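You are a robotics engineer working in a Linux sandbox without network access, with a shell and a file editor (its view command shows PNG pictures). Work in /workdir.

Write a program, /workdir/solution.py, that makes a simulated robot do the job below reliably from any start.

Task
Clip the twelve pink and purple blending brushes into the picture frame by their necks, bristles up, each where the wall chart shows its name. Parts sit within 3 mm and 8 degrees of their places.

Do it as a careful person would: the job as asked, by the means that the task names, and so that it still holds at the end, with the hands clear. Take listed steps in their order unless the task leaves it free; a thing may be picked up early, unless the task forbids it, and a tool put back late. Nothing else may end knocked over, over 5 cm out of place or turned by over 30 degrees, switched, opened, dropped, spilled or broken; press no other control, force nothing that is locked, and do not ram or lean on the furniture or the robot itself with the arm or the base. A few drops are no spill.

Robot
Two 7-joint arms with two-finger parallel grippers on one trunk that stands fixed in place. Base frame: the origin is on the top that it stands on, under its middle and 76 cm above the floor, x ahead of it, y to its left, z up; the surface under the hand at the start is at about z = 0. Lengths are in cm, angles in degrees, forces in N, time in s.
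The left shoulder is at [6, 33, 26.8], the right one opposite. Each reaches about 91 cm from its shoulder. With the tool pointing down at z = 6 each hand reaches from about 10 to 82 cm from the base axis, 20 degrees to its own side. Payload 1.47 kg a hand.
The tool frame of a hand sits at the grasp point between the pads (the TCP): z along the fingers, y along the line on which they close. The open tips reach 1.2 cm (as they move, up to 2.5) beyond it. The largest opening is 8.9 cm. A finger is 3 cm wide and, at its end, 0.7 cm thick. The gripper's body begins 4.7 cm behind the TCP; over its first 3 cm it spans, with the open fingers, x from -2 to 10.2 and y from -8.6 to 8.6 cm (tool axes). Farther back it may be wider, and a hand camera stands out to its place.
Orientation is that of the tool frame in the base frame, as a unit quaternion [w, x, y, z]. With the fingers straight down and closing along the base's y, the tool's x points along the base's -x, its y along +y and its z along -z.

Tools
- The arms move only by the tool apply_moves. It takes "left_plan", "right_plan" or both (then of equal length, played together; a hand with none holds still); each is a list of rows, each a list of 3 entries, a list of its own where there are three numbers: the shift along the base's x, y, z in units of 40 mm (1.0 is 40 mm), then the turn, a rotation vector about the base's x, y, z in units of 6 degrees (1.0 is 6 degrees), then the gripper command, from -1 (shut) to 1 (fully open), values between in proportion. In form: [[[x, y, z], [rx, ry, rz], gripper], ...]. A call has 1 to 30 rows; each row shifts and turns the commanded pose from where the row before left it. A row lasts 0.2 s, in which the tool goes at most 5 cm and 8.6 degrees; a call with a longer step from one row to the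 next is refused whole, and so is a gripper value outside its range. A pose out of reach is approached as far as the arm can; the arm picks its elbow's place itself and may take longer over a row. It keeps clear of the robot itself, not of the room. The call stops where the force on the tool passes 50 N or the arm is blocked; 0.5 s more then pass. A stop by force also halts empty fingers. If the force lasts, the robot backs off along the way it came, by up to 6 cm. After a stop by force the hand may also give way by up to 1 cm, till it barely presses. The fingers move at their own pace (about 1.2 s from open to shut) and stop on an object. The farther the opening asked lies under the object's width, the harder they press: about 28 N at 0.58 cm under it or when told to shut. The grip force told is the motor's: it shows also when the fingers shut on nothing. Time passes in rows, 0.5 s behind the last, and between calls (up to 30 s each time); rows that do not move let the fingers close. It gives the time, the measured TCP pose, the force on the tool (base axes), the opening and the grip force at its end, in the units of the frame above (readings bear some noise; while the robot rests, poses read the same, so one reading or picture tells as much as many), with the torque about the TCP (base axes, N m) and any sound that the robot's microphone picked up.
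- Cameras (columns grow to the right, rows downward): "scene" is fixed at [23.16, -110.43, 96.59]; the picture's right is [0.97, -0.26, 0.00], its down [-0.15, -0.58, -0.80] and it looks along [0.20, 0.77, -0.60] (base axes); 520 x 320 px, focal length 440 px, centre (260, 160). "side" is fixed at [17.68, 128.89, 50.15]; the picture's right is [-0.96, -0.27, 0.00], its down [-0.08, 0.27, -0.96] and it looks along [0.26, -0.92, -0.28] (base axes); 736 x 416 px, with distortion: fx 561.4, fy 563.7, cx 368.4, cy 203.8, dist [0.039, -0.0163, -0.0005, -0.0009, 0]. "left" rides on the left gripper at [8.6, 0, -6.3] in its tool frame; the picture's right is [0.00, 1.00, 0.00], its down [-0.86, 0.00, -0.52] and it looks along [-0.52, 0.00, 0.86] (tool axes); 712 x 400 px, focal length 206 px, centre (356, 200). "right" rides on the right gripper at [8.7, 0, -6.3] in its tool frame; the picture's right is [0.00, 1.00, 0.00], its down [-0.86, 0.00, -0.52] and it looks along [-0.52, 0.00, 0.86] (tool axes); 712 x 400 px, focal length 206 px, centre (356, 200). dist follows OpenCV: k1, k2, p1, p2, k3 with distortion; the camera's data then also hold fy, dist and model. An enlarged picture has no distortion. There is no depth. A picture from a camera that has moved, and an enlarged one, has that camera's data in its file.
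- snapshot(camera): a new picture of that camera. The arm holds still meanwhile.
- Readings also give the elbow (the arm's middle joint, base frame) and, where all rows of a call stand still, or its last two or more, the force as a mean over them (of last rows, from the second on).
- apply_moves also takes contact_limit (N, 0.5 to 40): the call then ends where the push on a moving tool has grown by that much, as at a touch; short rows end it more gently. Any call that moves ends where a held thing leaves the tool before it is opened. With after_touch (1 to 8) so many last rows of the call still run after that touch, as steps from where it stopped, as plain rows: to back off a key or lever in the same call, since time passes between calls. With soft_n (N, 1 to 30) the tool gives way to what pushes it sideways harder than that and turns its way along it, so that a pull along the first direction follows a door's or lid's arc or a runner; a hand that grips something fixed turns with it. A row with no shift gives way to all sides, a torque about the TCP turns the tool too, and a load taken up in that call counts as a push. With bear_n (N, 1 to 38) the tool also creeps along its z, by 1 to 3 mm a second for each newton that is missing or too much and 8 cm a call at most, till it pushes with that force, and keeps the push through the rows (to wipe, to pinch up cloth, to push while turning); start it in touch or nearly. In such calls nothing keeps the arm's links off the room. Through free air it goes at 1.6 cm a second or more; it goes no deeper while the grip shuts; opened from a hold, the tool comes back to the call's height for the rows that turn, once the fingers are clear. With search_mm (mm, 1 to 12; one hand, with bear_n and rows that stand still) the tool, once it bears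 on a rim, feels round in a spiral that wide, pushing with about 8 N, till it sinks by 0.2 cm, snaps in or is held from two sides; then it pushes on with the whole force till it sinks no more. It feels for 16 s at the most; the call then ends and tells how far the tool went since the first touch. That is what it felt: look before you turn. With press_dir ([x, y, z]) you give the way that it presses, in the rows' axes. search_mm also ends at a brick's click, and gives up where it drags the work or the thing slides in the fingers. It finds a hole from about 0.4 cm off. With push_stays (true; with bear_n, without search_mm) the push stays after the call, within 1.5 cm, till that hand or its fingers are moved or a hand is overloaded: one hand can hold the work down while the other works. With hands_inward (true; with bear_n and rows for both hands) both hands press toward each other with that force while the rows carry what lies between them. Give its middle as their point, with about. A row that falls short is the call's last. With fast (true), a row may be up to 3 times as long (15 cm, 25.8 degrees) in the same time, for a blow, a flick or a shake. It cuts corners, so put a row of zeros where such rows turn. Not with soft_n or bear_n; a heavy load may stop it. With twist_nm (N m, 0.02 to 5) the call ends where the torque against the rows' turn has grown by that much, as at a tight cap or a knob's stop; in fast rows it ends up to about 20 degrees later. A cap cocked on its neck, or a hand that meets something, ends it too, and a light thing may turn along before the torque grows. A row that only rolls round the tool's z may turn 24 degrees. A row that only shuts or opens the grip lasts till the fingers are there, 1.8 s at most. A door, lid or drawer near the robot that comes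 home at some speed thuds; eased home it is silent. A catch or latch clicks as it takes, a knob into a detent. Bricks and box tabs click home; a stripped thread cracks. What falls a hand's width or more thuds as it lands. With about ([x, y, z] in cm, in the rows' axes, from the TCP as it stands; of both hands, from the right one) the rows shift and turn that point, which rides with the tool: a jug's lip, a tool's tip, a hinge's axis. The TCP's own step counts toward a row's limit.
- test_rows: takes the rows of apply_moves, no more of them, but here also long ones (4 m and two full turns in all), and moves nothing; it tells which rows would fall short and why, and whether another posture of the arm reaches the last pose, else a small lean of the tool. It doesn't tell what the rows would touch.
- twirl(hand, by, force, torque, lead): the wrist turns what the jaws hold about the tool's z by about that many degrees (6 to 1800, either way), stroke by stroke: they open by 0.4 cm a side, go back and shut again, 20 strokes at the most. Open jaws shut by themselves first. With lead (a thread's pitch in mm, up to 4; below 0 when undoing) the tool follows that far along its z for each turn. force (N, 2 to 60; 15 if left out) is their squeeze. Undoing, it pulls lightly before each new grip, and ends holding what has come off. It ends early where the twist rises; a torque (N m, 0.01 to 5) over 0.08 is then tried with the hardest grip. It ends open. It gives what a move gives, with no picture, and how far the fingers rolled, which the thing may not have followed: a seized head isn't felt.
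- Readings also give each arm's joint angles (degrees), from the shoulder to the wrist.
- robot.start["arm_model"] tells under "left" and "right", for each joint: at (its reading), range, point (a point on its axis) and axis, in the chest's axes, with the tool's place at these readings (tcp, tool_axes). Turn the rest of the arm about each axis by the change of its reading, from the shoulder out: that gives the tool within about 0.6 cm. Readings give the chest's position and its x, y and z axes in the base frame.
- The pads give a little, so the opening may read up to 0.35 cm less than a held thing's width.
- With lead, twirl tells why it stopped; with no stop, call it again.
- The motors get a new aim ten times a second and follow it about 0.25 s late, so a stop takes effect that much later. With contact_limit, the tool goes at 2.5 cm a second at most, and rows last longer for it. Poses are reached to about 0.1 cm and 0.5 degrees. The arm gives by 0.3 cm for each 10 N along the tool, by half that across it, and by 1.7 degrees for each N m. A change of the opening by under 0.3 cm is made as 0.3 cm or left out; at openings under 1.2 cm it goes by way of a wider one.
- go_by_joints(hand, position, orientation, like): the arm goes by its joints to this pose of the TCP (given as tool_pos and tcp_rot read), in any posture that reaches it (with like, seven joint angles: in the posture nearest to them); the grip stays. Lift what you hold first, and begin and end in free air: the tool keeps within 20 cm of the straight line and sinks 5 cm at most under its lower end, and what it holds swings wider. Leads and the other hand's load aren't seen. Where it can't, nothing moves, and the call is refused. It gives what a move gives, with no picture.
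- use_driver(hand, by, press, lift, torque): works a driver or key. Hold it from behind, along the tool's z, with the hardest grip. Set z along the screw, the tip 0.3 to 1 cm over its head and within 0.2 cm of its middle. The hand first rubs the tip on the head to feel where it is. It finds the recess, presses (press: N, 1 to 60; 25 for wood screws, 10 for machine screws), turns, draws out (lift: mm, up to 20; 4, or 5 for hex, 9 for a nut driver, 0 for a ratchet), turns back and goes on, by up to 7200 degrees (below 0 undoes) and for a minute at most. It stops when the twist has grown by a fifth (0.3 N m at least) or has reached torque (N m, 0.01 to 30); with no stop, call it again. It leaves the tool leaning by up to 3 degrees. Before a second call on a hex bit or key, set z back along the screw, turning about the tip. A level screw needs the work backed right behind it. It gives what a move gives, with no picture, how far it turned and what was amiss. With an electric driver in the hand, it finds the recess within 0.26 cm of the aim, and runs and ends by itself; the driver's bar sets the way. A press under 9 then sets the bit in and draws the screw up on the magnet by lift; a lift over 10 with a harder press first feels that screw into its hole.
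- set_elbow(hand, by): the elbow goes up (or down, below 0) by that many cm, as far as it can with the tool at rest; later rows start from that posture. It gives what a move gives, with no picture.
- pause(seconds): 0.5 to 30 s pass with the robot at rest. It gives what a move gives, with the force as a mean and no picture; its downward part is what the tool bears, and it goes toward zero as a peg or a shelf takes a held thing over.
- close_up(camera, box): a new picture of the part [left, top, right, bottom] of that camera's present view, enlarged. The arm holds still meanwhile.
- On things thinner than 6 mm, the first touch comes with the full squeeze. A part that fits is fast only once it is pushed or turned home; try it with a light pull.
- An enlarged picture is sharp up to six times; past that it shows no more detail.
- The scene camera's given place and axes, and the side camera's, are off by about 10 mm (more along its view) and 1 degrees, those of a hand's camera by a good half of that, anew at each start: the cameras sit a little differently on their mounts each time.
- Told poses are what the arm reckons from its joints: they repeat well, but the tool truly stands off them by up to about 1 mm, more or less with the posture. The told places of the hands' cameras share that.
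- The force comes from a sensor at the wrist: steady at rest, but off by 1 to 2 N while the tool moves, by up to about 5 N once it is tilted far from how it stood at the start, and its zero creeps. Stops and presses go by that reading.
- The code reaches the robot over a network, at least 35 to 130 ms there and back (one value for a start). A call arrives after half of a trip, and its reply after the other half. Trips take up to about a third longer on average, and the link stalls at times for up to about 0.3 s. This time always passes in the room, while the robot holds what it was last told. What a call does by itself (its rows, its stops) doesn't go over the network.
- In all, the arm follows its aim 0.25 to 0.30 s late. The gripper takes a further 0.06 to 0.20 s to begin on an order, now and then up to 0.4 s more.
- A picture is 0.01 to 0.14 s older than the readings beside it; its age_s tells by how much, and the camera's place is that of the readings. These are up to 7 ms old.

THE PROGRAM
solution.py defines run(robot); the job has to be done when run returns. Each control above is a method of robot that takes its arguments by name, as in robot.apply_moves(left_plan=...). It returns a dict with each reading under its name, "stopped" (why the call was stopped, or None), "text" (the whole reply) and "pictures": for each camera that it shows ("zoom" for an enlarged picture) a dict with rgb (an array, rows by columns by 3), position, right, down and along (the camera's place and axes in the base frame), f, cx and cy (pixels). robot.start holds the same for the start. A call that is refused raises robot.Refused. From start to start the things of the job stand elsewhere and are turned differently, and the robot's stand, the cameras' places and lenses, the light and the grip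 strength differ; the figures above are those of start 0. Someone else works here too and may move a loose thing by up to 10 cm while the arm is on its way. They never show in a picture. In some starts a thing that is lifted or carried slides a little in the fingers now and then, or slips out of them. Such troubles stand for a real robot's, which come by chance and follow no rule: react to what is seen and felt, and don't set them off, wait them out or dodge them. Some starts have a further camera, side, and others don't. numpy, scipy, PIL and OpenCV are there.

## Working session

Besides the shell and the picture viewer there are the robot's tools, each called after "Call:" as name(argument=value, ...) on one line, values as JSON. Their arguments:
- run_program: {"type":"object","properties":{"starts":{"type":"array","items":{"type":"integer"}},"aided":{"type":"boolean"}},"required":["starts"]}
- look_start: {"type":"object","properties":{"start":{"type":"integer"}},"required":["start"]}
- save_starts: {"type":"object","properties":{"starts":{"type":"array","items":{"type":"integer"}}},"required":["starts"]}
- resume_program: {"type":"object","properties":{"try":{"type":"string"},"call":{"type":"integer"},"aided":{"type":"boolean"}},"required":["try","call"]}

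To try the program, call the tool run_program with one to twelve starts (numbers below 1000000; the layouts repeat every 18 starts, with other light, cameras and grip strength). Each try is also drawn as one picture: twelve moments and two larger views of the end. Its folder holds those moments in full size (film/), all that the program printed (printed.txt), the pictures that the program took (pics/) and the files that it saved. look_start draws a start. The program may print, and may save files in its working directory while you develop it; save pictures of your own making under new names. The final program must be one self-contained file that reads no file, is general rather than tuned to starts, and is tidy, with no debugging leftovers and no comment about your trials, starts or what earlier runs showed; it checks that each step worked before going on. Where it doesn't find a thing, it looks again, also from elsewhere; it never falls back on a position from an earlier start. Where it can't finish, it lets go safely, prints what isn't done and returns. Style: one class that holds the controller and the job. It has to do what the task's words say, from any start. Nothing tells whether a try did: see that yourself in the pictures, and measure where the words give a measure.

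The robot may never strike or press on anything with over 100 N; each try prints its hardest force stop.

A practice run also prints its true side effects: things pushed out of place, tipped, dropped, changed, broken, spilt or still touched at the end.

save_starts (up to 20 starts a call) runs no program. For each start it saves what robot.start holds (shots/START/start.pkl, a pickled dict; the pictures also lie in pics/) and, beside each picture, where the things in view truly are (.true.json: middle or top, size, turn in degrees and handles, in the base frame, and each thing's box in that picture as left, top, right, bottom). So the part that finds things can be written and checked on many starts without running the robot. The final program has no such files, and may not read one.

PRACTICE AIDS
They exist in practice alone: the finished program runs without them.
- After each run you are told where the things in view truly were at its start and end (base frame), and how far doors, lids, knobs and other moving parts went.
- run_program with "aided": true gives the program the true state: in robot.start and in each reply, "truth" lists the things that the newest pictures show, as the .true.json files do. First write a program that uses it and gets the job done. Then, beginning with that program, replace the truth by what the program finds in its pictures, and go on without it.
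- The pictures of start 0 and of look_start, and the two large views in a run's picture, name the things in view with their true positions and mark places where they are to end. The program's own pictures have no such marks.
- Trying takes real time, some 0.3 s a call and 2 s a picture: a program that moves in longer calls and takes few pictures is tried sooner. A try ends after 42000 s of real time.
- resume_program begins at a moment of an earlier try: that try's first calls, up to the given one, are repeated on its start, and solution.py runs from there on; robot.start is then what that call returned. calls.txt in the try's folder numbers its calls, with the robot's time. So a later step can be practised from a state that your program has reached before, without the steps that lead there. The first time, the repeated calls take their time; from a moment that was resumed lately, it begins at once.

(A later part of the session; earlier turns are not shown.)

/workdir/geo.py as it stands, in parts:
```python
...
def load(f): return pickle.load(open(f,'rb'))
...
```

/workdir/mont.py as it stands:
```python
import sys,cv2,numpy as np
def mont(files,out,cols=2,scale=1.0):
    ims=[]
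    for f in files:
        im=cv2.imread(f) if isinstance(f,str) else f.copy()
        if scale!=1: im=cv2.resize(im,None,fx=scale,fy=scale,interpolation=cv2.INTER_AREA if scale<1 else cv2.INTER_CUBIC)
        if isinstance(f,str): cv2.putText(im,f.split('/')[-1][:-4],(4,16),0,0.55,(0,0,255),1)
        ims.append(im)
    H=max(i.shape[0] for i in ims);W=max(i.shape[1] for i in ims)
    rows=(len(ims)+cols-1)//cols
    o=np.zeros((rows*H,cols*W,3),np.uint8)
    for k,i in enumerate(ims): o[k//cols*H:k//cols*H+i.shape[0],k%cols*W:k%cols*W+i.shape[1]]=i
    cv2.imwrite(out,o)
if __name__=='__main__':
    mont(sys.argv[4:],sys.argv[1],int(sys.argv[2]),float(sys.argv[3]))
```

```bash
cd /workdir && cat src/4_reading.py && cat tv.py && cat dev_base.py && cat show.py
```

```text
    # ---------------------------------------------------------------- chart and labels

    def printed_area(self, view):
        """Points on the rays through the corners of the largest printed area in a view."""
        pixels = np.dstack(np.indices(view.rgb.shape[:2])[::-1])
        rays = np.dstack([(pixels - view.centre) / view.f, np.ones(pixels.shape[:2])]) @ view.axes.T
        points = view.position + 25 * rays
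        grey = cv2.GaussianBlur(view.rgb.min(-1).astype(np.float32), (0, 0), 0.8)
        ink = grey < 0.85 * cv2.morphologyEx(grey, cv2.MORPH_CLOSE, np.ones((9, 9), np.uint8))
        ink = (ink & self.visible(view, points, 0.3)).astype(np.uint8)
        for step, size in ((cv2.MORPH_CLOSE, 17), (cv2.MORPH_OPEN, 25)):
            ink = cv2.morphologyEx(ink, step, np.ones((size, size), np.uint8))
        count, _, stats, _ = cv2.connectedComponentsWithStats(ink)
        if count < 2:
            return None
        left, top, width, height, _ = stats[1 + stats[1:, 4].argmax()]
        low, high = np.maximum([left - 10, top - 10], 0), np.minimum([left + width + 10, top + height + 10], PICTURE - 1)
        return points[[low[1], high[1]], [low[0], high[0]]]

    @staticmethod
    def chart_cells(view):
        """Upright pictures of the chart's twelve cells in reading order; None unless all of them show."""
        image = np.ascontiguousarray(view.rgb[::-1, ::-1])
        grey = cv2.GaussianBlur(image.mean(-1).astype(np.float32), (0, 0), 0.7)
        shade = grey / np.maximum(cv2.morphologyEx(grey, cv2.MORPH_CLOSE, np.ones((7, 7), np.uint8)), 1)
        for level in (0.9, 0.93, 0.86, 0.95, 0.8):
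            count, labels, stats, _ = cv2.connectedComponentsWithStats((shade > level).astype(np.uint8), None, 4)
            quads = []
            for k in np.flatnonzero((stats[:, 4] > 2500) & (stats[:, 3] > 1.4 * stats[:, 2])):
                hull = cv2.convexHull(np.argwhere(labels == k)[:, ::-1].astype(np.float32))[:, 0]
                quad = hull[(hull @ np.array([[-1, 1, 1, -1], [-1, -1, 1, 1]])).argmax(0)]
                if k and cv2.contourArea(quad) > 0.88 * cv2.contourArea(hull):
                    quads.append(quad)
            areas = np.array([cv2.contourArea(quad) for quad in quads])
            if len(quads) == 12 and areas.min() > 0.5 * areas.max():
                quads.sort(key=lambda quad: quad[:, 1].mean())
                quads = [q for row in (quads[:6], quads[6:]) for q in sorted(row, key=lambda quad: quad[:, 0].mean())]
                flat = np.float32([[3, 3], [157, 3], [157, 357], [3, 357]])
                return [cv2.warpPerspective(image, cv2.getPerspectiveTransform(quad, flat), (160, 360),
                                            flags=cv2.INTER_CUBIC).astype(np.float32) for quad in quads]
        return None

    @staticmethod
    def trimmed(ink):
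        """One line of lettering, cut to its letters and scaled to a standard height."""
        rows = np.flatnonzero(ink.mean(1) > 0.35 * np.percentile(ink.mean(1), 80))
        ink = ink[rows[0]:rows[-1] + 1]
        columns = np.flatnonzero(ink.max(0) > 0.5)
        if len(columns) < 2:
            return np.zeros((LETTER, LETTER), np.float32)
        ink = ink[:, columns[0]:columns[-1] + 1]
        return cv2.resize(ink, (max(round(ink.shape[1] * LETTER / len(ink)), 1), LETTER), interpolation=cv2.INTER_AREA)

    def read_cell(self, cell):
        """The name in a cell of the chart, set in one line, and the colours of the brush drawn above it."""
        white = np.median(np.r_[cell[20:220, 15:40], cell[20:220, 120:145]], (0, 1))
        colours = np.log(np.array([np.median(cell[row - 12:row + 12, 73:87], (0, 1)) for row in (170, 46)]) / white + 0.05)
        dark = 1 - (cell / white).max(-1)[238:355, 4:156]
        ink = np.clip(dark / np.percentile(dark, 97), 0, 1)
        bands = np.flatnonzero(np.diff(np.r_[0, (ink[:, 6:-6] > 0.6).sum(1) > 5, 0])).reshape(-1, 2)
        parts = []
        for top, bottom in bands[bands[:, 1] - bands[:, 0] > 10]:
            parts += [self.trimmed(ink[top:bottom]), np.zeros((LETTER, LETTER // 2), np.float32)]
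        return SimpleNamespace(name=np.hstack(parts[:-1]), colours=colours) if parts else None

    def lettering(self, view, pose):
        """The lettering of a brush's label as one line; None if no label shows."""
        along, across = np.meshgrid(np.arange(-7.2, 0.2, 0.02), np.arange(0.66, -0.67, -0.02))
        width, thickness, middle = (np.interp(along, HANDLE[:, 0], HANDLE[:, k]) for k in (1, 2, 3))
        height = middle + thickness * np.sqrt(np.maximum(1 - (across / width) ** 2, 0))
        image = self.sample(view, to_base(pose, np.dstack([along, across, height])))
        plain = cv2.morphologyEx(cv2.GaussianBlur(image, (0, 0), 1), cv2.MORPH_OPEN, np.ones((15, 15), np.uint8))
        level = np.where(np.abs(across) < width - 0.03, plain.max(-1), 255).astype(np.float32)
        darkest = np.percentile(level, 12)
        handle = np.median(self.sample(view, to_base(pose, grid(np.linspace(0, 2, 12), [-0.1, 0.1], 0.8))).max(-1))
        strip = cv2.morphologyEx((level < 0.45 * darkest + 0.55 * handle).astype(np.uint8), cv2.MORPH_OPEN,
                                 np.ones((21, 21), np.uint8))
        count, labels, stats, _ = cv2.connectedComponentsWithStats(strip)
        if count < 2 or stats[1:, 4].max() < 3000:
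            return None
        strip = cv2.erode((labels == 1 + stats[1:, 4].argmax()).astype(np.uint8), np.ones((7, 7), np.uint8))
        ink = (image - plain).min(-1) * strip
        ink = np.clip(ink / max(np.percentile(ink[strip > 0], 97), 1), 0, 1).astype(np.float32)
        columns = np.arange(ink.shape[1]) - ink.shape[1] / 2
        rows = np.arange(ink.shape[0])[:, None]
        sheared = [self.pick(ink, np.dstack(np.broadcast_arrays(columns + ink.shape[1] / 2, rows + lean * columns)))
                   for lean in np.arange(-0.06, 0.061, 0.01)]
        return self.trimmed(max(sheared, key=lambda option: (option.mean(1) ** 2).sum()))

    @staticmethod
    def likeness(label, name):
        """How alike two lines of lettering are, from -1 to 1, with the widths of their letters left free."""
        def columns(line):
            line = cv2.GaussianBlur(cv2.resize(line, (name.shape[1], LETTER)), (0, 0), 1.1)
            line = (line - line.mean()) / (line.std() + 1e-6)
            line = np.pad(line, ((0, 0), (2, 2)))
            return unit(np.vstack([line[:, :-4], line[:, 2:-2], line[:, 4:]]).T)
        alike = columns(label) @ columns(name).T
        count = len(alike)
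        total = np.full((count + 2, count + 2), -1e6)
        total[1, 1] = 0
        padded = np.pad(alike, ((2, 0), (2, 0)))
        for i in range(2, count + 2):
            here = padded[i, 2:]
            total[i, 2:] = np.max([total[i - 1, 1:-1] + 2 * here,
                                   total[i - 1, :-2] + 2 * padded[i, 1:-1] + here - 0.15,
                                   total[i - 2, 1:-1] + 2 * padded[i - 1, 2:] + here - 0.15], 0)
        return total[-1, -1] / (2 * count)

    # ---------------------------------------------------------------- frame and table

    def top_view(self, views):
        """A map of the table, each point taken from the view that sees it most steeply, as shares of its white."""
        image, steepest = np.zeros(TABLE.shape, np.float32), np.zeros(TABLE.shape[:2])
        for view in views:
            steep = -unit(TABLE - view.position)[..., 2] * self.visible(view, TABLE, 0.4)
            colours = self.sample(view, TABLE)
            seen = colours[steep > 0.6]
            white = np.median(seen[seen.sum(1) >= np.percentile(seen.sum(1), 50)], 0)
            take = steep > np.maximum(steepest, 0.5)
            image[take], steepest[take] = colours[take] / white, steep[take]
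        return image

    @staticmethod
    def frame_in(top):
        """The pose of the frame's inside: the light rectangle of its size that is ringed by black."""
        light = cv2.morphologyEx((top.max(-1) > 0.5).astype(np.uint8), cv2.MORPH_OPEN, np.ones((5, 5), np.uint8))
        for contour in cv2.findContours(light, cv2.RETR_LIST, cv2.CHAIN_APPROX_SIMPLE)[0]:
            places = TABLE[contour[:, 0, 1], contour[:, 0, 0], :2].astype(np.float32)
            middle, size, yaw = cv2.minAreaRect(places)
            if size[0] < size[1]:
                size, yaw = size[::-1], yaw + 90
            if np.abs(np.subtract(size, FRAME_INSIDE)).max() < 1.5 and cv2.contourArea(places) > 0.9 * np.prod(size):
                return np.r_[middle, BACKING, wrap(2 * yaw) / 2, 0, 0]
        return None

    def floor_at(self, place):
        """The height of what a brush lies on at this place."""
        inside = self.frame is not None and (
            np.abs(to_local(self.frame, place)[:2]) < np.array(FRAME_INSIDE) / 2).all()
        return BACKING if inside else 0.0

    def slots_in(self, view, xs, ys, covered=False):
        """The dark slots under the clips' tongues in this part of the frame, as (strength, place), best first.

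        Places are in the frame's axes. With `covered`, only the end of the slot beside a clipped neck counts.
        """
        step = 0.025
        points = grid(np.arange(xs[0] - 1, xs[1] + 1, step), np.arange(ys[0] - 1, ys[1] + 1, step), PLATE - BACKING)
        image = np.log(self.sample(view, to_base(self.frame, points)).max(-1) + 12)
        x, y = grid(np.arange(-40, 41) * step, np.arange(-40, 41) * step, 0)[..., :2].transpose(2, 0, 1)
        ends = (-0.77, -0.2) if covered else (-0.77, 0.66)
        span, deep = (y > ends[0] + 0.05) & (y < ends[1] - 0.05), (x > -0.3) & (x < -0.05)
        kernels = [np.clip(-(x + 0.33) / step, -1, 1) * (np.abs(x + 0.33) < 0.17) * span,
                   np.clip(-(y - ends[0]) / step, -1, 1) * (np.abs(y - ends[0]) < 0.12) * deep,
                   np.clip((y - ends[1]) / step, -1, 1) * (np.abs(y - ends[1]) < 0.12) * deep]
        steps = [cv2.filter2D(image, -1, (2 * k / np.abs(k).sum()).astype(np.float32)) for k in kernels]
        score = np.sqrt(np.maximum(steps[0], 0) * np.maximum(steps[1] if covered else (steps[1] + steps[2]) / 2, 0))
        usable = self.visible(view, to_base(self.frame, points), 0.1)
        usable[:40], usable[-40:], usable[:, :40], usable[:, -40:] = False, False, False, False
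        peaks = np.argwhere(usable & (score > 0.12) & (score == cv2.dilate(score, np.ones((121, 81), np.uint8))))
        return sorted(((score[i, j], points[i, j, :2]) for i, j in peaks), key=lambda slot: -slot[0])

import pickle,sys,time,numpy as np,cv2
sys.path.insert(0,'/workdir')
from mont import mont
np.set_printoptions(suppress=True,precision=2,linewidth=200)
src=open('/workdir/src/1_head.py').read()
if 'CAMERA_AXES' not in src: src+='''
PICTURE=np.array([712,400]);CAMERA_PLACE=np.array([8.65,0,-6.3]);CAMERA_AXES=np.array([[0,1,0],[-.856,0,-.517],[-.517,0,.856]]).T
'''
import glob
src+='class J:\n'+''.join(open(f).read() for f in sorted(glob.glob('/workdir/src/[34]_*.py')))
exec(compile(src,'src','exec'))
class T(J):
    def __init__(s,run):
        s.P=pickle.load(open(f'/workdir/runs/{run}/pics.pkl','rb')); s.mount={h:np.zeros(6) for h in SIDE}; s.frame=None
    def pose(s,h):
        q=s.cur['quat']; return pose_of(s.cur['tcp'],Rotation.from_quat([q[1],q[2],q[3],q[0]]).as_matrix()@DOWN)
    def v(s,k):
        s.cur=p=s.P[k]; s.now={p['hand']+'_opening':p['opening']}; return s.view_of(p['hand'],p)
    def cal(s,h):
        s.mount[h]=s.solve_mount([s.v(k) for k in s.P if k.startswith('cal_'+h)]); return s.mount[h]
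    def truth(s,k): return np.array([(*t['centre'],t['yaw']) for t in s.P[k]['truth'] if t['name']=='blending brush']).reshape(-1,4)
    def draw(s,v,poses,txt=''):
        im=np.ascontiguousarray(v.rgb[...,::-1])
        for p in poses:
            for a in s.project(v,to_base(p,s.outline(v,p)[0])): cv2.circle(im,tuple((a*16).astype(int)),10,(0,255,0),-1,shift=4)
        cv2.putText(im,txt,(4,18),0,0.6,(0,0,255),2); return im
if not hasattr(T,'floor_at'): T.floor_at=lambda s,p:0.0
import numpy as np, cv2, pickle, time
from scipy.spatial.transform import Rotation as Rot

DOWN = Rot.from_quat([0, 1, 0, 0])
SIDE = {'left': 1, 'right': -1}
def ori(yaw=0, pitch=0, roll=0):
    return Rot.from_euler('ZYX', [yaw, pitch, roll], degrees=True) * DOWN
np.set_printoptions(suppress=True, precision=2, linewidth=200)
class Ex:
    def __init__(s, robot):
        s.r = robot; s.st = dict(robot.start); s.g = {h: 8.88 for h in SIDE}; s.pics = {}
    def pose(s, h):
        q = s.st[h + '_tcp_rot']
        return np.array(s.st[h + '_tool_pos']), Rot.from_quat([q[1], q[2], q[3], q[0]])
    def upd(s, o):
        s.st.update(o); return o
    def rows(s, h, way, step=4.0, rstep=8.):
        p0, R0 = s.pose(h); rows = []; g = float(np.clip(s.g[h]/8.88*2-1, -1, 1))
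        for p, R in way:
            p = p0 if p is None else np.array(p, float); R = R0 if R is None else R
            rv = (R * R0.inv()).as_rotvec(degrees=True)
            n = int(max(1, np.ceil(np.linalg.norm(p - p0) / step), np.ceil(np.linalg.norm(rv) / rstep)))
            rows += [[list((p - p0) / n / 4), list(rv / n / 6), g]] * n
            p0, R0 = p, R
        return rows
    def play(s, h, rows, **kw):
        while rows:
            o = s.upd(s.r.apply_moves(**{h + '_plan': rows[:30]}, **kw)); rows = rows[30:]
            if o['stopped']:
                if 'contact_limit' not in kw: print('STOP', h, o['stopped'][:150])
                break
        return o
    def go(s, h, p=None, R=None, step=4.0, rstep=8., **kw):
        return s.play(h, s.rows(h, [(p, R)], step, rstep), **kw)
    def shift(s, h, d, step=4.0, **kw):
        return s.go(h, s.pose(h)[0] + d, None, step, **kw)
    def grip(s, h, w):
        s.g[h] = w
        return s.play(h, [[[0,0,0],[0,0,0], float(np.clip(w/8.88*2-1, -1, 1))]])
    def test(s, h, way):
        return s.r.test_rows(**{h + '_plan': s.rows(h, way, 40, 80)})['text']
    def rep(s, h, tag=''):
        p, R = s.pose(h)
        print(tag, h, 't', s.st['clock'], 'p', p, 'ypr', np.round((R*DOWN.inv()).as_euler('ZYX', degrees=True),2), 'F', s.st[h+'_force'], 'op', s.st[h+'_opening'], 'q', np.round(s.st[h+'_joint angles']))
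    def keep(s, h, name, o, pic):
        pic = dict(pic); pic['hand'] = h; pic['tcp'] = s.st[h+'_tool_pos']; pic['quat'] = s.st[h+'_tcp_rot']; pic['truth'] = o.get('truth'); pic['opening'] = s.st[h+'_opening']
        s.pics[name] = pic; return pic
    def snap(s, h, name):
        o = s.upd(s.r.snapshot(camera=h)); return s.keep(h, name, o, o['pictures'][h])
    def zoom(s, h, box, name):
        o = s.upd(s.r.close_up(camera=h, box=[int(round(b)) for b in box])); return s.keep(h, name, o, o['pictures']['zoom'])
    def px(s, h, P):
        p, R = s.pose(h)
        c = p + R.apply([8.65, 0, -6.3]); d = R.inv().apply(np.array(P) - c)
        x, y, z = d @ [0, 1, 0], d @ [-.856, 0, -.517], d @ [-.517, 0, .856]
        return np.stack([356 + 206.5 * x / z, 200 + 206.5 * y / z], -1)
    def zon(s, h, P, name, pad=4):
        u = s.px(h, P); a = np.maximum(u.min(0) - pad, 0); b = np.minimum(u.max(0) + pad, [712, 400])
        return s.zoom(h, [a[0], a[1], b[0], b[1]], name)
    def dump(s):
        pickle.dump(s.pics, open('pics.pkl', 'wb'))
import sys,pickle,cv2,fnmatch,numpy as np
from mont import mont
run=sys.argv[1]; cols=int(sys.argv[2]); sc=float(sys.argv[3])
P=pickle.load(open(f'runs/{run}/pics.pkl','rb')); ims=[]
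for pat in sys.argv[4:]:
    for k in P:
        if fnmatch.fnmatch(k,pat):
            im=np.ascontiguousarray(P[k]['rgb'][...,::-1]); cv2.putText(im,k,(4,18),0,0.7,(0,0,255),2); ims.append(im)
mont(ims,'tmp/m.png',cols,sc)
```

View /workdir/start0/pics/000_scene.png

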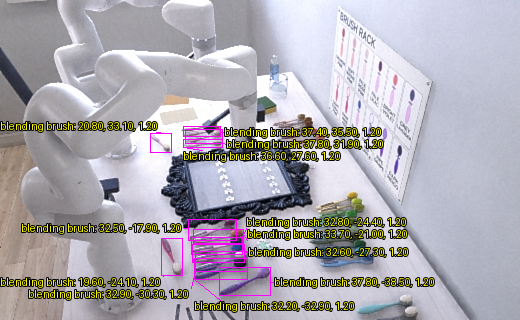

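```bash
cd /workdir && cat solution.py && cat t2.py && ls runs/013_start36 && cat runs/013_start36/printed.txt | head -80
```

```text
import numpy as np, cv2, pickle, time
from scipy.spatial.transform import Rotation as Rot

DOWN = Rot.from_quat([0, 1, 0, 0])
SIDE = {'left': 1, 'right': -1}
def ori(yaw=0, pitch=0, roll=0):
    return Rot.from_euler('ZYX', [yaw, pitch, roll], degrees=True) * DOWN
np.set_printoptions(suppress=True, precision=2, linewidth=200)
class Ex:
    def __init__(s, robot):
        s.r = robot; s.st = dict(robot.start); s.g = {h: 8.88 for h in SIDE}; s.pics = {}
    def pose(s, h):
        q = s.st[h + '_tcp_rot']
        return np.array(s.st[h + '_tool_pos']), Rot.from_quat([q[1], q[2], q[3], q[0]])
    def upd(s, o):
        s.st.update(o); return o
    def rows(s, h, way, step=4.0, rstep=8.):
        p0, R0 = s.pose(h); rows = []; g = float(np.clip(s.g[h]/8.88*2-1, -1, 1))
        for p, R in way:
            p = p0 if p is None else np.array(p, float); R = R0 if R is None else R
            rv = (R * R0.inv()).as_rotvec(degrees=True)
            n = int(max(1, np.ceil(np.linalg.norm(p - p0) / step), np.ceil(np.linalg.norm(rv) / rstep)))
            rows += [[list((p - p0) / n / 4), list(rv / n / 6), g]] * n
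            p0, R0 = p, R
        return rows
    def play(s, h, rows, **kw):
        while rows:
            o = s.upd(s.r.apply_moves(**{h + '_plan': rows[:30]}, **kw)); rows = rows[30:]
            if o['stopped']:
                if 'contact_limit' not in kw: print('STOP', h, o['stopped'][:150])
                break
        return o
    def go(s, h, p=None, R=None, step=4.0, rstep=8., **kw):
        return s.play(h, s.rows(h, [(p, R)], step, rstep), **kw)
    def shift(s, h, d, step=4.0, **kw):
        return s.go(h, s.pose(h)[0] + d, None, step, **kw)
    def grip(s, h, w):
        s.g[h] = w
        return s.play(h, [[[0,0,0],[0,0,0], float(np.clip(w/8.88*2-1, -1, 1))]])
    def test(s, h, way):
        return s.r.test_rows(**{h + '_plan': s.rows(h, way, 40, 80)})['text']
    def rep(s, h, tag=''):
        p, R = s.pose(h)
        print(tag, h, 't', s.st['clock'], 'p', p, 'ypr', np.round((R*DOWN.inv()).as_euler('ZYX', degrees=True),2), 'F', s.st[h+'_force'], 'op', s.st[h+'_opening'], 'q', np.round(s.st[h+'_joint angles']))
    def keep(s, h, name, o, pic):
        pic = dict(pic); pic['hand'] = h; pic['tcp'] = s.st[h+'_tool_pos']; pic['quat'] = s.st[h+'_tcp_rot']; pic['truth'] = o.get('truth'); pic['opening'] = s.st[h+'_opening']
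        s.pics[name] = pic; return pic
    def snap(s, h, name):
        o = s.upd(s.r.snapshot(camera=h)); return s.keep(h, name, o, o['pictures'][h])
    def zoom(s, h, box, name):
        o = s.upd(s.r.close_up(camera=h, box=[int(round(b)) for b in box])); return s.keep(h, name, o, o['pictures']['zoom'])
    def px(s, h, P):
        p, R = s.pose(h)
        c = p + R.apply([8.65, 0, -6.3]); d = R.inv().apply(np.array(P) - c)
        x, y, z = d @ [0, 1, 0], d @ [-.856, 0, -.517], d @ [-.517, 0, .856]
        return np.stack([356 + 206.5 * x / z, 200 + 206.5 * y / z], -1)
    def zon(s, h, P, name, pad=4):
        u = s.px(h, P); a = np.maximum(u.min(0) - pad, 0); b = np.minimum(u.max(0) + pad, [712, 400])
        return s.zoom(h, [a[0], a[1], b[0], b[1]], name)
    def dump(s):
        pickle.dump(s.pics, open('pics.pkl', 'wb'))

def box(c, yaw, z0=0):
    u = np.array([np.cos(np.radians(yaw)), np.sin(np.radians(yaw)), 0]); n = np.array([-u[1], u[0], 0])
    return [np.array([c[0], c[1], z0+z]) + s*u + t*n for s in (-8.2, 8.2) for t in (-2, 2) for z in (0, 2.6)]
def run(robot):
    e = Ex(robot); h = 'right'; sd = -1
    e.go('left', (38, 36, 26), ori())
    e.go(h, (42, -26, 26), ori())
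    views = [((40, 28*sd, 22), ori(0, 31)), ((42, 28*sd, 20), ori()), ((44, 26*sd, 16), ori(0, -25)), ((40, 28*sd, 16), ori(-70, 0)), ((36, 26*sd, 18), ori(-140, 10)), ((44, 26*sd, 12), ori(0, 15))]
    for i, (p, R) in enumerate(views):
        if i == 5: e.go(h, (40, 28*sd, 18), ori(-70, 0))
        e.go(h, p, R); e.snap(h, f'cal_{h}_{i}')
    c = np.array([37.8, -38.5, 0]); yaw = 14; u = np.array([np.cos(np.radians(yaw)), np.sin(np.radians(yaw)), 0])
    e.grip(h, 2.8)
    e.go(h, c - 3.5*u + (0, 0, 7), ori(yaw)); e.zon(h, box(c, yaw), 'pre'); e.snap(h, 'pre_full')
    e.go(h, c - 3.5*u + (0, 0, 2.7), ori(yaw), step=1.5); e.zon(h, box(c, yaw), 'low')
    e.grip(h, 0); e.rep(h, 'shut'); e.zon(h, box(c, yaw), 'held0'); e.snap(h, 'held_full')
    e.shift(h, (0, 0, 5)); e.zon(h, box(c, yaw, 5), 'held1')
    c = np.array([47.8, 4, 0]); yaw = -90; u = np.array([0, -1, 0.])
    e.go(h, c - 3.5*u + (0, 0, 7.7), ori(yaw)); e.zon(h, box(c, yaw, 5), 'held2')
    e.go(h, c - 3.5*u + (0, 0, 4.2), ori(yaw)); e.shift(h, (0, 0, -1), 0.1, contact_limit=3); e.rep(h, 'touch'); e.zon(h, box(c, yaw, .9), 'held3')
    e.grip(h, 3); e.shift(h, (0, 0, 4.5)); e.zon(h, box(c, yaw, .9), 'm_pre')
    e.grip(h, 8.88)
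    e.go(h, c + 3*u + (0, 0, 12), ori(yaw)); e.zon(h, box(c, yaw, .9), 'm_along')
    e.go(h, c + (5.5, 0, 9), ori(0, 10)); e.zon(h, box(c, yaw, .9), 'm_top')
    e.go(h, c + (-2, 0, 9), ori(0, -10)); e.zon(h, box(c, yaw, .9), 'm_50')
    e.go(h, c + (-3.5, 0, 7), ori(0, -38)); e.zon(h, box(c, yaw, .9), 'm_25')
    e.go(h, c + (-3.5, 0, 12), ori(0, 0))
    e.go(h, c + (14, 0, 10), ori(0, 45)); e.zon(h, box(c, yaw, .9), 'm_back')
    for r, x in enumerate((40.5, 55.8)):
        for k, (dx, z, pt) in enumerate(((5, 12, 15), (-2, 10, 0), (-6.5, 8, 0))):
            e.go(h, (x+dx, 4, z), ori(0, pt))
            e.zon(h, [(x+dx, 4+dy, 1) for dx in (-2, 2) for dy in (-13, 13)], f'row{r}{k}')
    e.dump()
from tv import *
ims=[]; tops=[]
for run in ['012_start29','012_start18','012_start19']:
    s=T(run)
    for h in SIDE: s.cal(h)
    top=s.top_view([s.v(k) for k in s.P if k.startswith('cal')]); s.frame=s.frame_in(top); print(s.frame)
    tops.append(np.clip(top[...,::-1]*200,0,255).astype(np.uint8))
    v=s.v('chart'); a=s.printed_area(v); print(s.project(v,a).ravel())
    for k in('chart','chartz'):
        c=s.chart_cells(s.v(k)); print(k,c is not None)
        if c is not None:
            ims.append(np.clip(np.hstack(c)[...,::-1],0,255).astype(np.uint8)); R=[s.read_cell(x) for x in c]
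            t=np.hstack([np.pad(r.name,((0,0),(0,20))) for r in R]); ims[-1][:16,:min(t.shape[1],1920)]=(255*t[:,:1920,None]).astype(np.uint8)
    for k in s.P:
        if k.startswith('row'): print(k,[(round(float(a),2),*np.round(to_base(s.frame,[*b,0])[:2],2).tolist()) for a,b in s.slots_in(s.v(k),(-8,14),(-12,12))][:7])
ims.append(np.hstack(tops)); cv2.imwrite('tmp/m.png',np.vstack([np.pad(i,((0,0),(0,1950-i.shape[1]),(0,0))) for i in ims]))
calls.txt
film
film.png
pics
pics.pkl
printed.txt
solution.py
shut right t 27.5 p [ 34.48 -39.33   2.6 ] ypr [13.78 -0.09 -0.24] F [0.1, -0.2, 0.0] op 1.88 q [  64.  -60.  -89.  158.  -77.   63. -154.]
touch right t 37.5 p [47.8   7.61  3.58] ypr [-89.84  -0.08  -0.08] F [0.3, -0.2, 0.7] op 1.88 q [ 175.  -61. -115.   96.  -61.   66.  -12.]
```

```bash
cd /workdir && python show.py 013_start36 3 0.9 'pre' 'low' 'held*' 'm_*' 'row0*' && python - <<'E'
import json,glob
for s in range(18):
    f=f'shots/{s}/pics/000_scene.true.json'
    try: t=json.load(open(f))
    except Exception as e: print(glob.glob(f'shots/{s}/*'),glob.glob(f'shots/{s}/pics/*')); break
    t=t if isinstance(t,list) else t.get('things',t)
    if s==0: print(t[:2], [x['name'] for x in t])
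E
```

```text
[{'name': 'blending brush', 'centre': [37.4, 35.5, 1.2], 'size': [14.9, 2.4, 2.4], 'yaw': -1.0, 'tilt': 0, 'foot_top_z': [0.0, 2.4], 'box': [183, 126, 220, 136]}, {'name': 'blending brush', 'centre': [37.8, 31.9, 1.2], 'size': [14.9, 2.5, 2.4], 'yaw': 8.0, 'tilt': 0, 'foot_top_z': [0.0, 2.4], 'box': [185, 129, 222, 143]}] ['blending brush', 'blending brush', 'blending brush', 'blending brush', 'blending brush', 'blending brush', 'blending brush', 'blending brush', 'blending brush', 'blending brush', 'blending brush', 'blending brush', 'sixth lower clip tongue', 'first lower clip tongue', 'fifth lower clip tongue', 'loose clip tongue']
```

View /workdir/tmp/m.png

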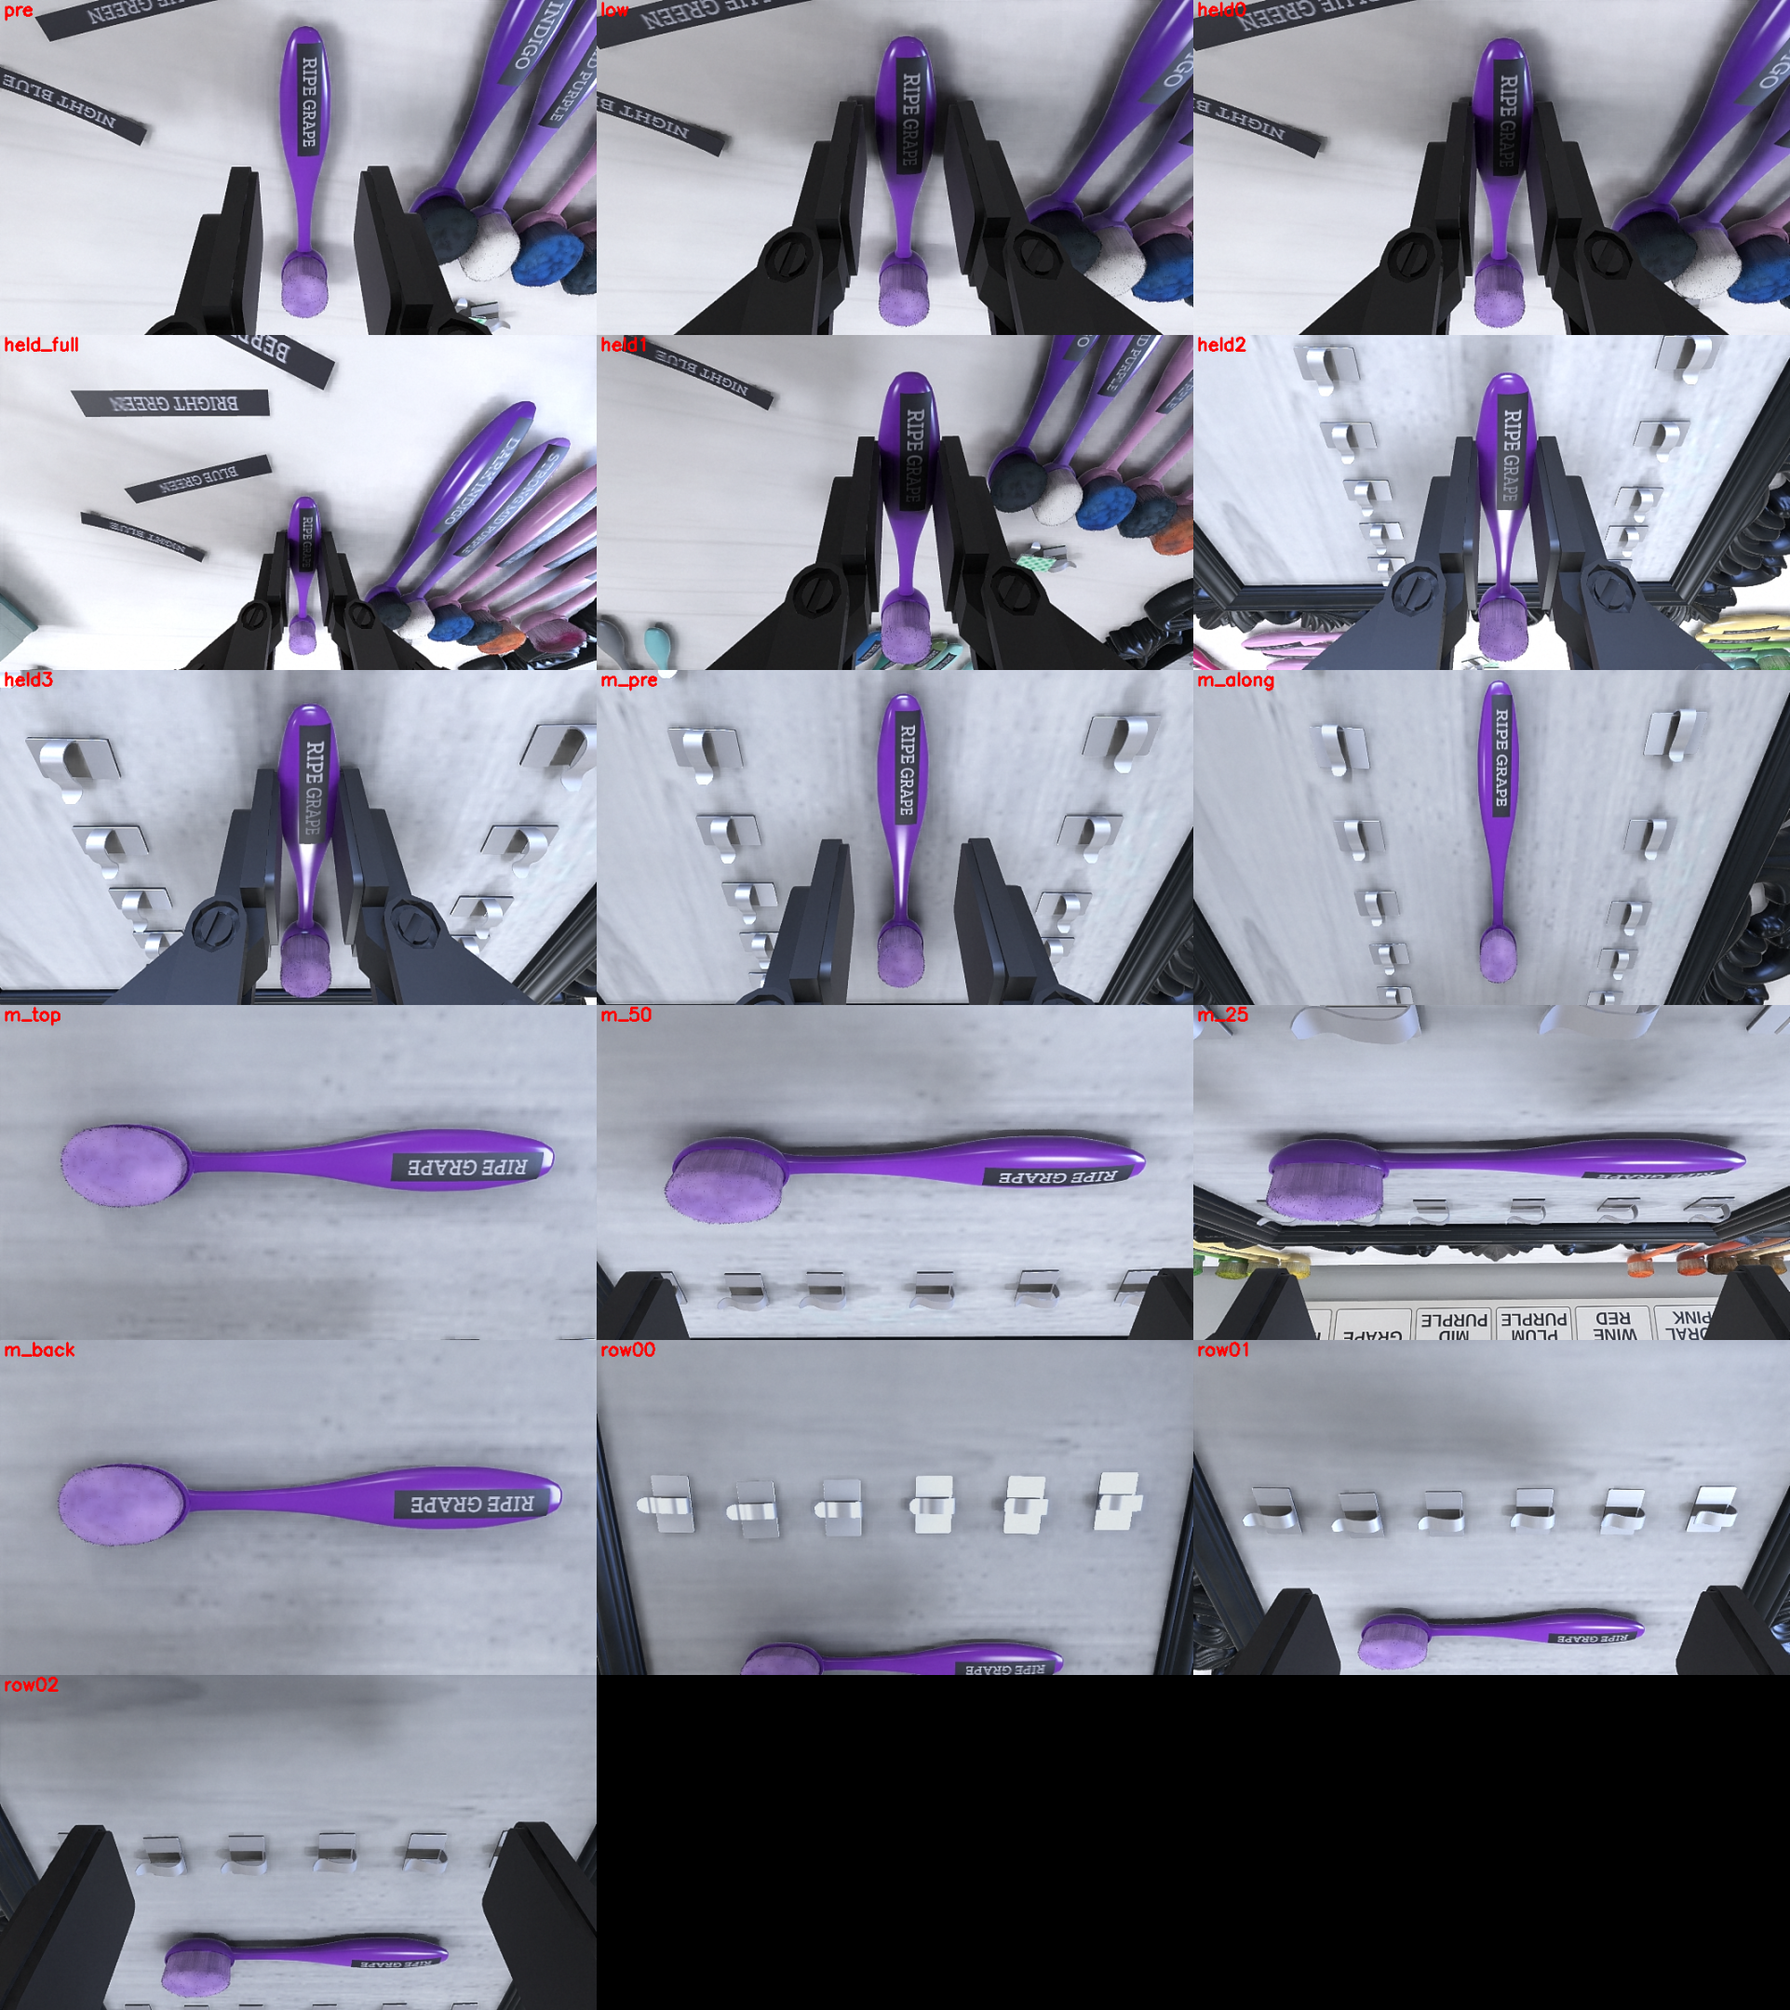

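```bash
cd /workdir && python - <<'E'
import json,pickle,numpy as np
for s in range(18):
    t=json.load(open(f'shots/{s}/pics/000_scene.true.json')); t=t if isinstance(t,list) else t.get('things',t)
    b=[x for x in t if x['name']=='blending brush']
    st=pickle.load(open(f'shots/{s}/start.pkl','rb'))
    print(s,len(b),[(x['centre'][0],x['centre'][1],x['yaw']) for x in b if x['centre'][0]<26 or x['centre'][1]<-36], np.round(st['left_tool_pos']),np.round(st['right_tool_pos']),st['left_joint angles'][6],st['right_joint angles'][6])
print(st['arm_model']['left'].keys() if isinstance(st['arm_model']['left'],dict) else 0); print(str(st['arm_model']['left'])[:1200])
E
```

```text
0 12 [(20.8, 33.1, -66.0), (19.6, -24.1, -77.0), (37.8, -38.5, 14.0)] [40. 23. 27.] [ 44. -14.  27.] -141.6 -147.0
1 13 [(21.8, 43.6, -107.0), (20.3, -15.3, -86.0)] [47. 47. 29.] [39.  3. 34.] 157.7 -132.7
2 12 [(21.1, 36.4, -42.0), (18.5, -24.8, -82.0), (39.8, -38.0, 7.0)] [42. 20. 33.] [39. -7. 32.] -131.1 -141.5
3 12 [(19.5, 39.7, -109.0), (19.5, -19.3, 74.0)] [43. 31. 28.] [45. -9. 26.] -158.7 -148.7
4 12 [(21.5, 36.9, -98.0), (19.6, -26.2, -89.0), (41.5, -39.0, 29.0)] [41. 21. 25.] [ 37. -13.  33.] -141.6 -140.1
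5 12 [(20.3, 24.0, -107.0), (18.6, -38.2, -63.0), (32.9, -37.3, 0.0), (32.9, -40.3, 5.0), (40.3, -47.4, 5.0), (32.2, -42.9, 4.0)] [38. 10. 33.] [ 41. -22.  26.] -142.4 -137.9
6 12 [(21.8, 23.3, -59.0), (18.2, -38.9, -84.0), (32.6, -37.3, 1.0), (32.9, -40.3, 5.0), (43.4, -47.7, 7.0), (32.2, -42.9, 4.0)] [44. 13. 27.] [ 42. -31.  25.] -150.0 -147.0
7 12 [(20.2, 28.8, 79.0), (21.1, -32.0, -85.0), (37.8, -43.0, 16.0), (32.2, -37.9, 4.0)] [45. 21. 28.] [ 36. -15.  32.] -147.4 -138.1
8 12 [(19.4, 39.0, -32.0), (18.1, -28.3, 82.0), (38.9, -39.2, 33.0)] [38. 27. 31.] [ 45. -10.  26.] -154.3 -149.5
9 12 [(18.5, 21.0, -6.0), (19.3, -36.1, 93.0), (32.6, -37.3, 1.0), (32.9, -40.3, 5.0), (40.2, -48.8, 6.0), (32.2, -42.9, 4.0)] [37. 13. 31.] [ 35. -18.  35.] -138.3 -138.1
10 12 [(21.8, 37.3, -97.0), (18.7, -29.0, -100.0), (37.6, -39.1, 8.0)] [41. 21. 32.] [39. -6. 28.] -130.6 -141.0
11 12 [(17.8, 30.8, -89.0), (15.1, -35.4, -94.0), (29.3, -42.7, 20.0), (27.2, -37.9, 4.0)] [35. 17. 32.] [ 36. -14.  33.] -141.7 -138.5
12 12 [(20.2, 28.1, -140.0), (18.6, -38.4, -81.0), (32.6, -37.3, 1.0), (32.9, -40.3, 5.0), (44.2, -47.7, 17.0), (32.2, -42.9, 4.0)] [38.  9. 30.] [ 41. -22.  29.] -142.0 -137.8
13 13 [(21.5, 41.5, -76.0), (19.4, -24.1, -89.0)] [41. 35. 28.] [39. -6. 32.] 155.2 -140.5
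14 12 [(19.5, 42.6, -85.0), (19.8, -19.9, -75.0)] [45. 33. 26.] [46. -7. 27.] 160.6 -146.6
15 12 [(17.9, 38.6, -69.0), (20.0, -24.0, 100.0)] [47. 43. 33.] [50. -2. 27.] 165.2 -141.2
16 13 [(18.8, 35.5, -81.0), (18.8, -29.7, -90.0), (36.0, -37.9, 21.0)] [38. 27. 32.] [ 38. -11.  35.] -146.0 -140.3
17 12 [(22.4, 37.8, -87.0), (19.9, -24.0, -90.0), (39.7, -38.2, 9.0)] [41. 21. 34.] [46. -8. 25.] -131.6 -147.5
dict_keys(['at', 'range', 'point', 'axis', 'slides', 'tcp', 'tool_axes'])
{'at': [92.92, -40.09, -51.23, 115.95, -30.17, 91.63, -131.63], 'range': [[-175.0, 175.0], [-116.0, 118.0], [-175.0, 175.0], [-3.0, 181.0], [-175.0, 175.0], [-95.0, 178.0], [-175.0, 175.0]], 'point': [[6.0, 33.0, 0.0], [6.0, 33.0, 0.0], [6.96, 51.84, 22.42], [10.92, 49.12, 24.54], [36.45, 26.25, 32.19], [36.45, 26.25, 32.19], [41.49, 20.58, 22.48]], 'axis': [[0.0, 0.0, -1.0], [0.9987, -0.051, 0.0], [-0.0328, -0.6431, -0.7651], [0.6557, 0.5638, -0.5021], [-0.6639, 0.7473, -0.0279], [0.7476, 0.6641, 0.0004], [0.0001, -0.0007, 1.0]], 'slides': [False, False, False, False, False, False, False], 'tcp': [41.49, 20.59, 7.5], 'tool_axes': [[-1.0, 0.0003, 0.0001], [0.0003, 1.0, 0.0007], [-0.0001, 0.0007, -1.0]]}
```

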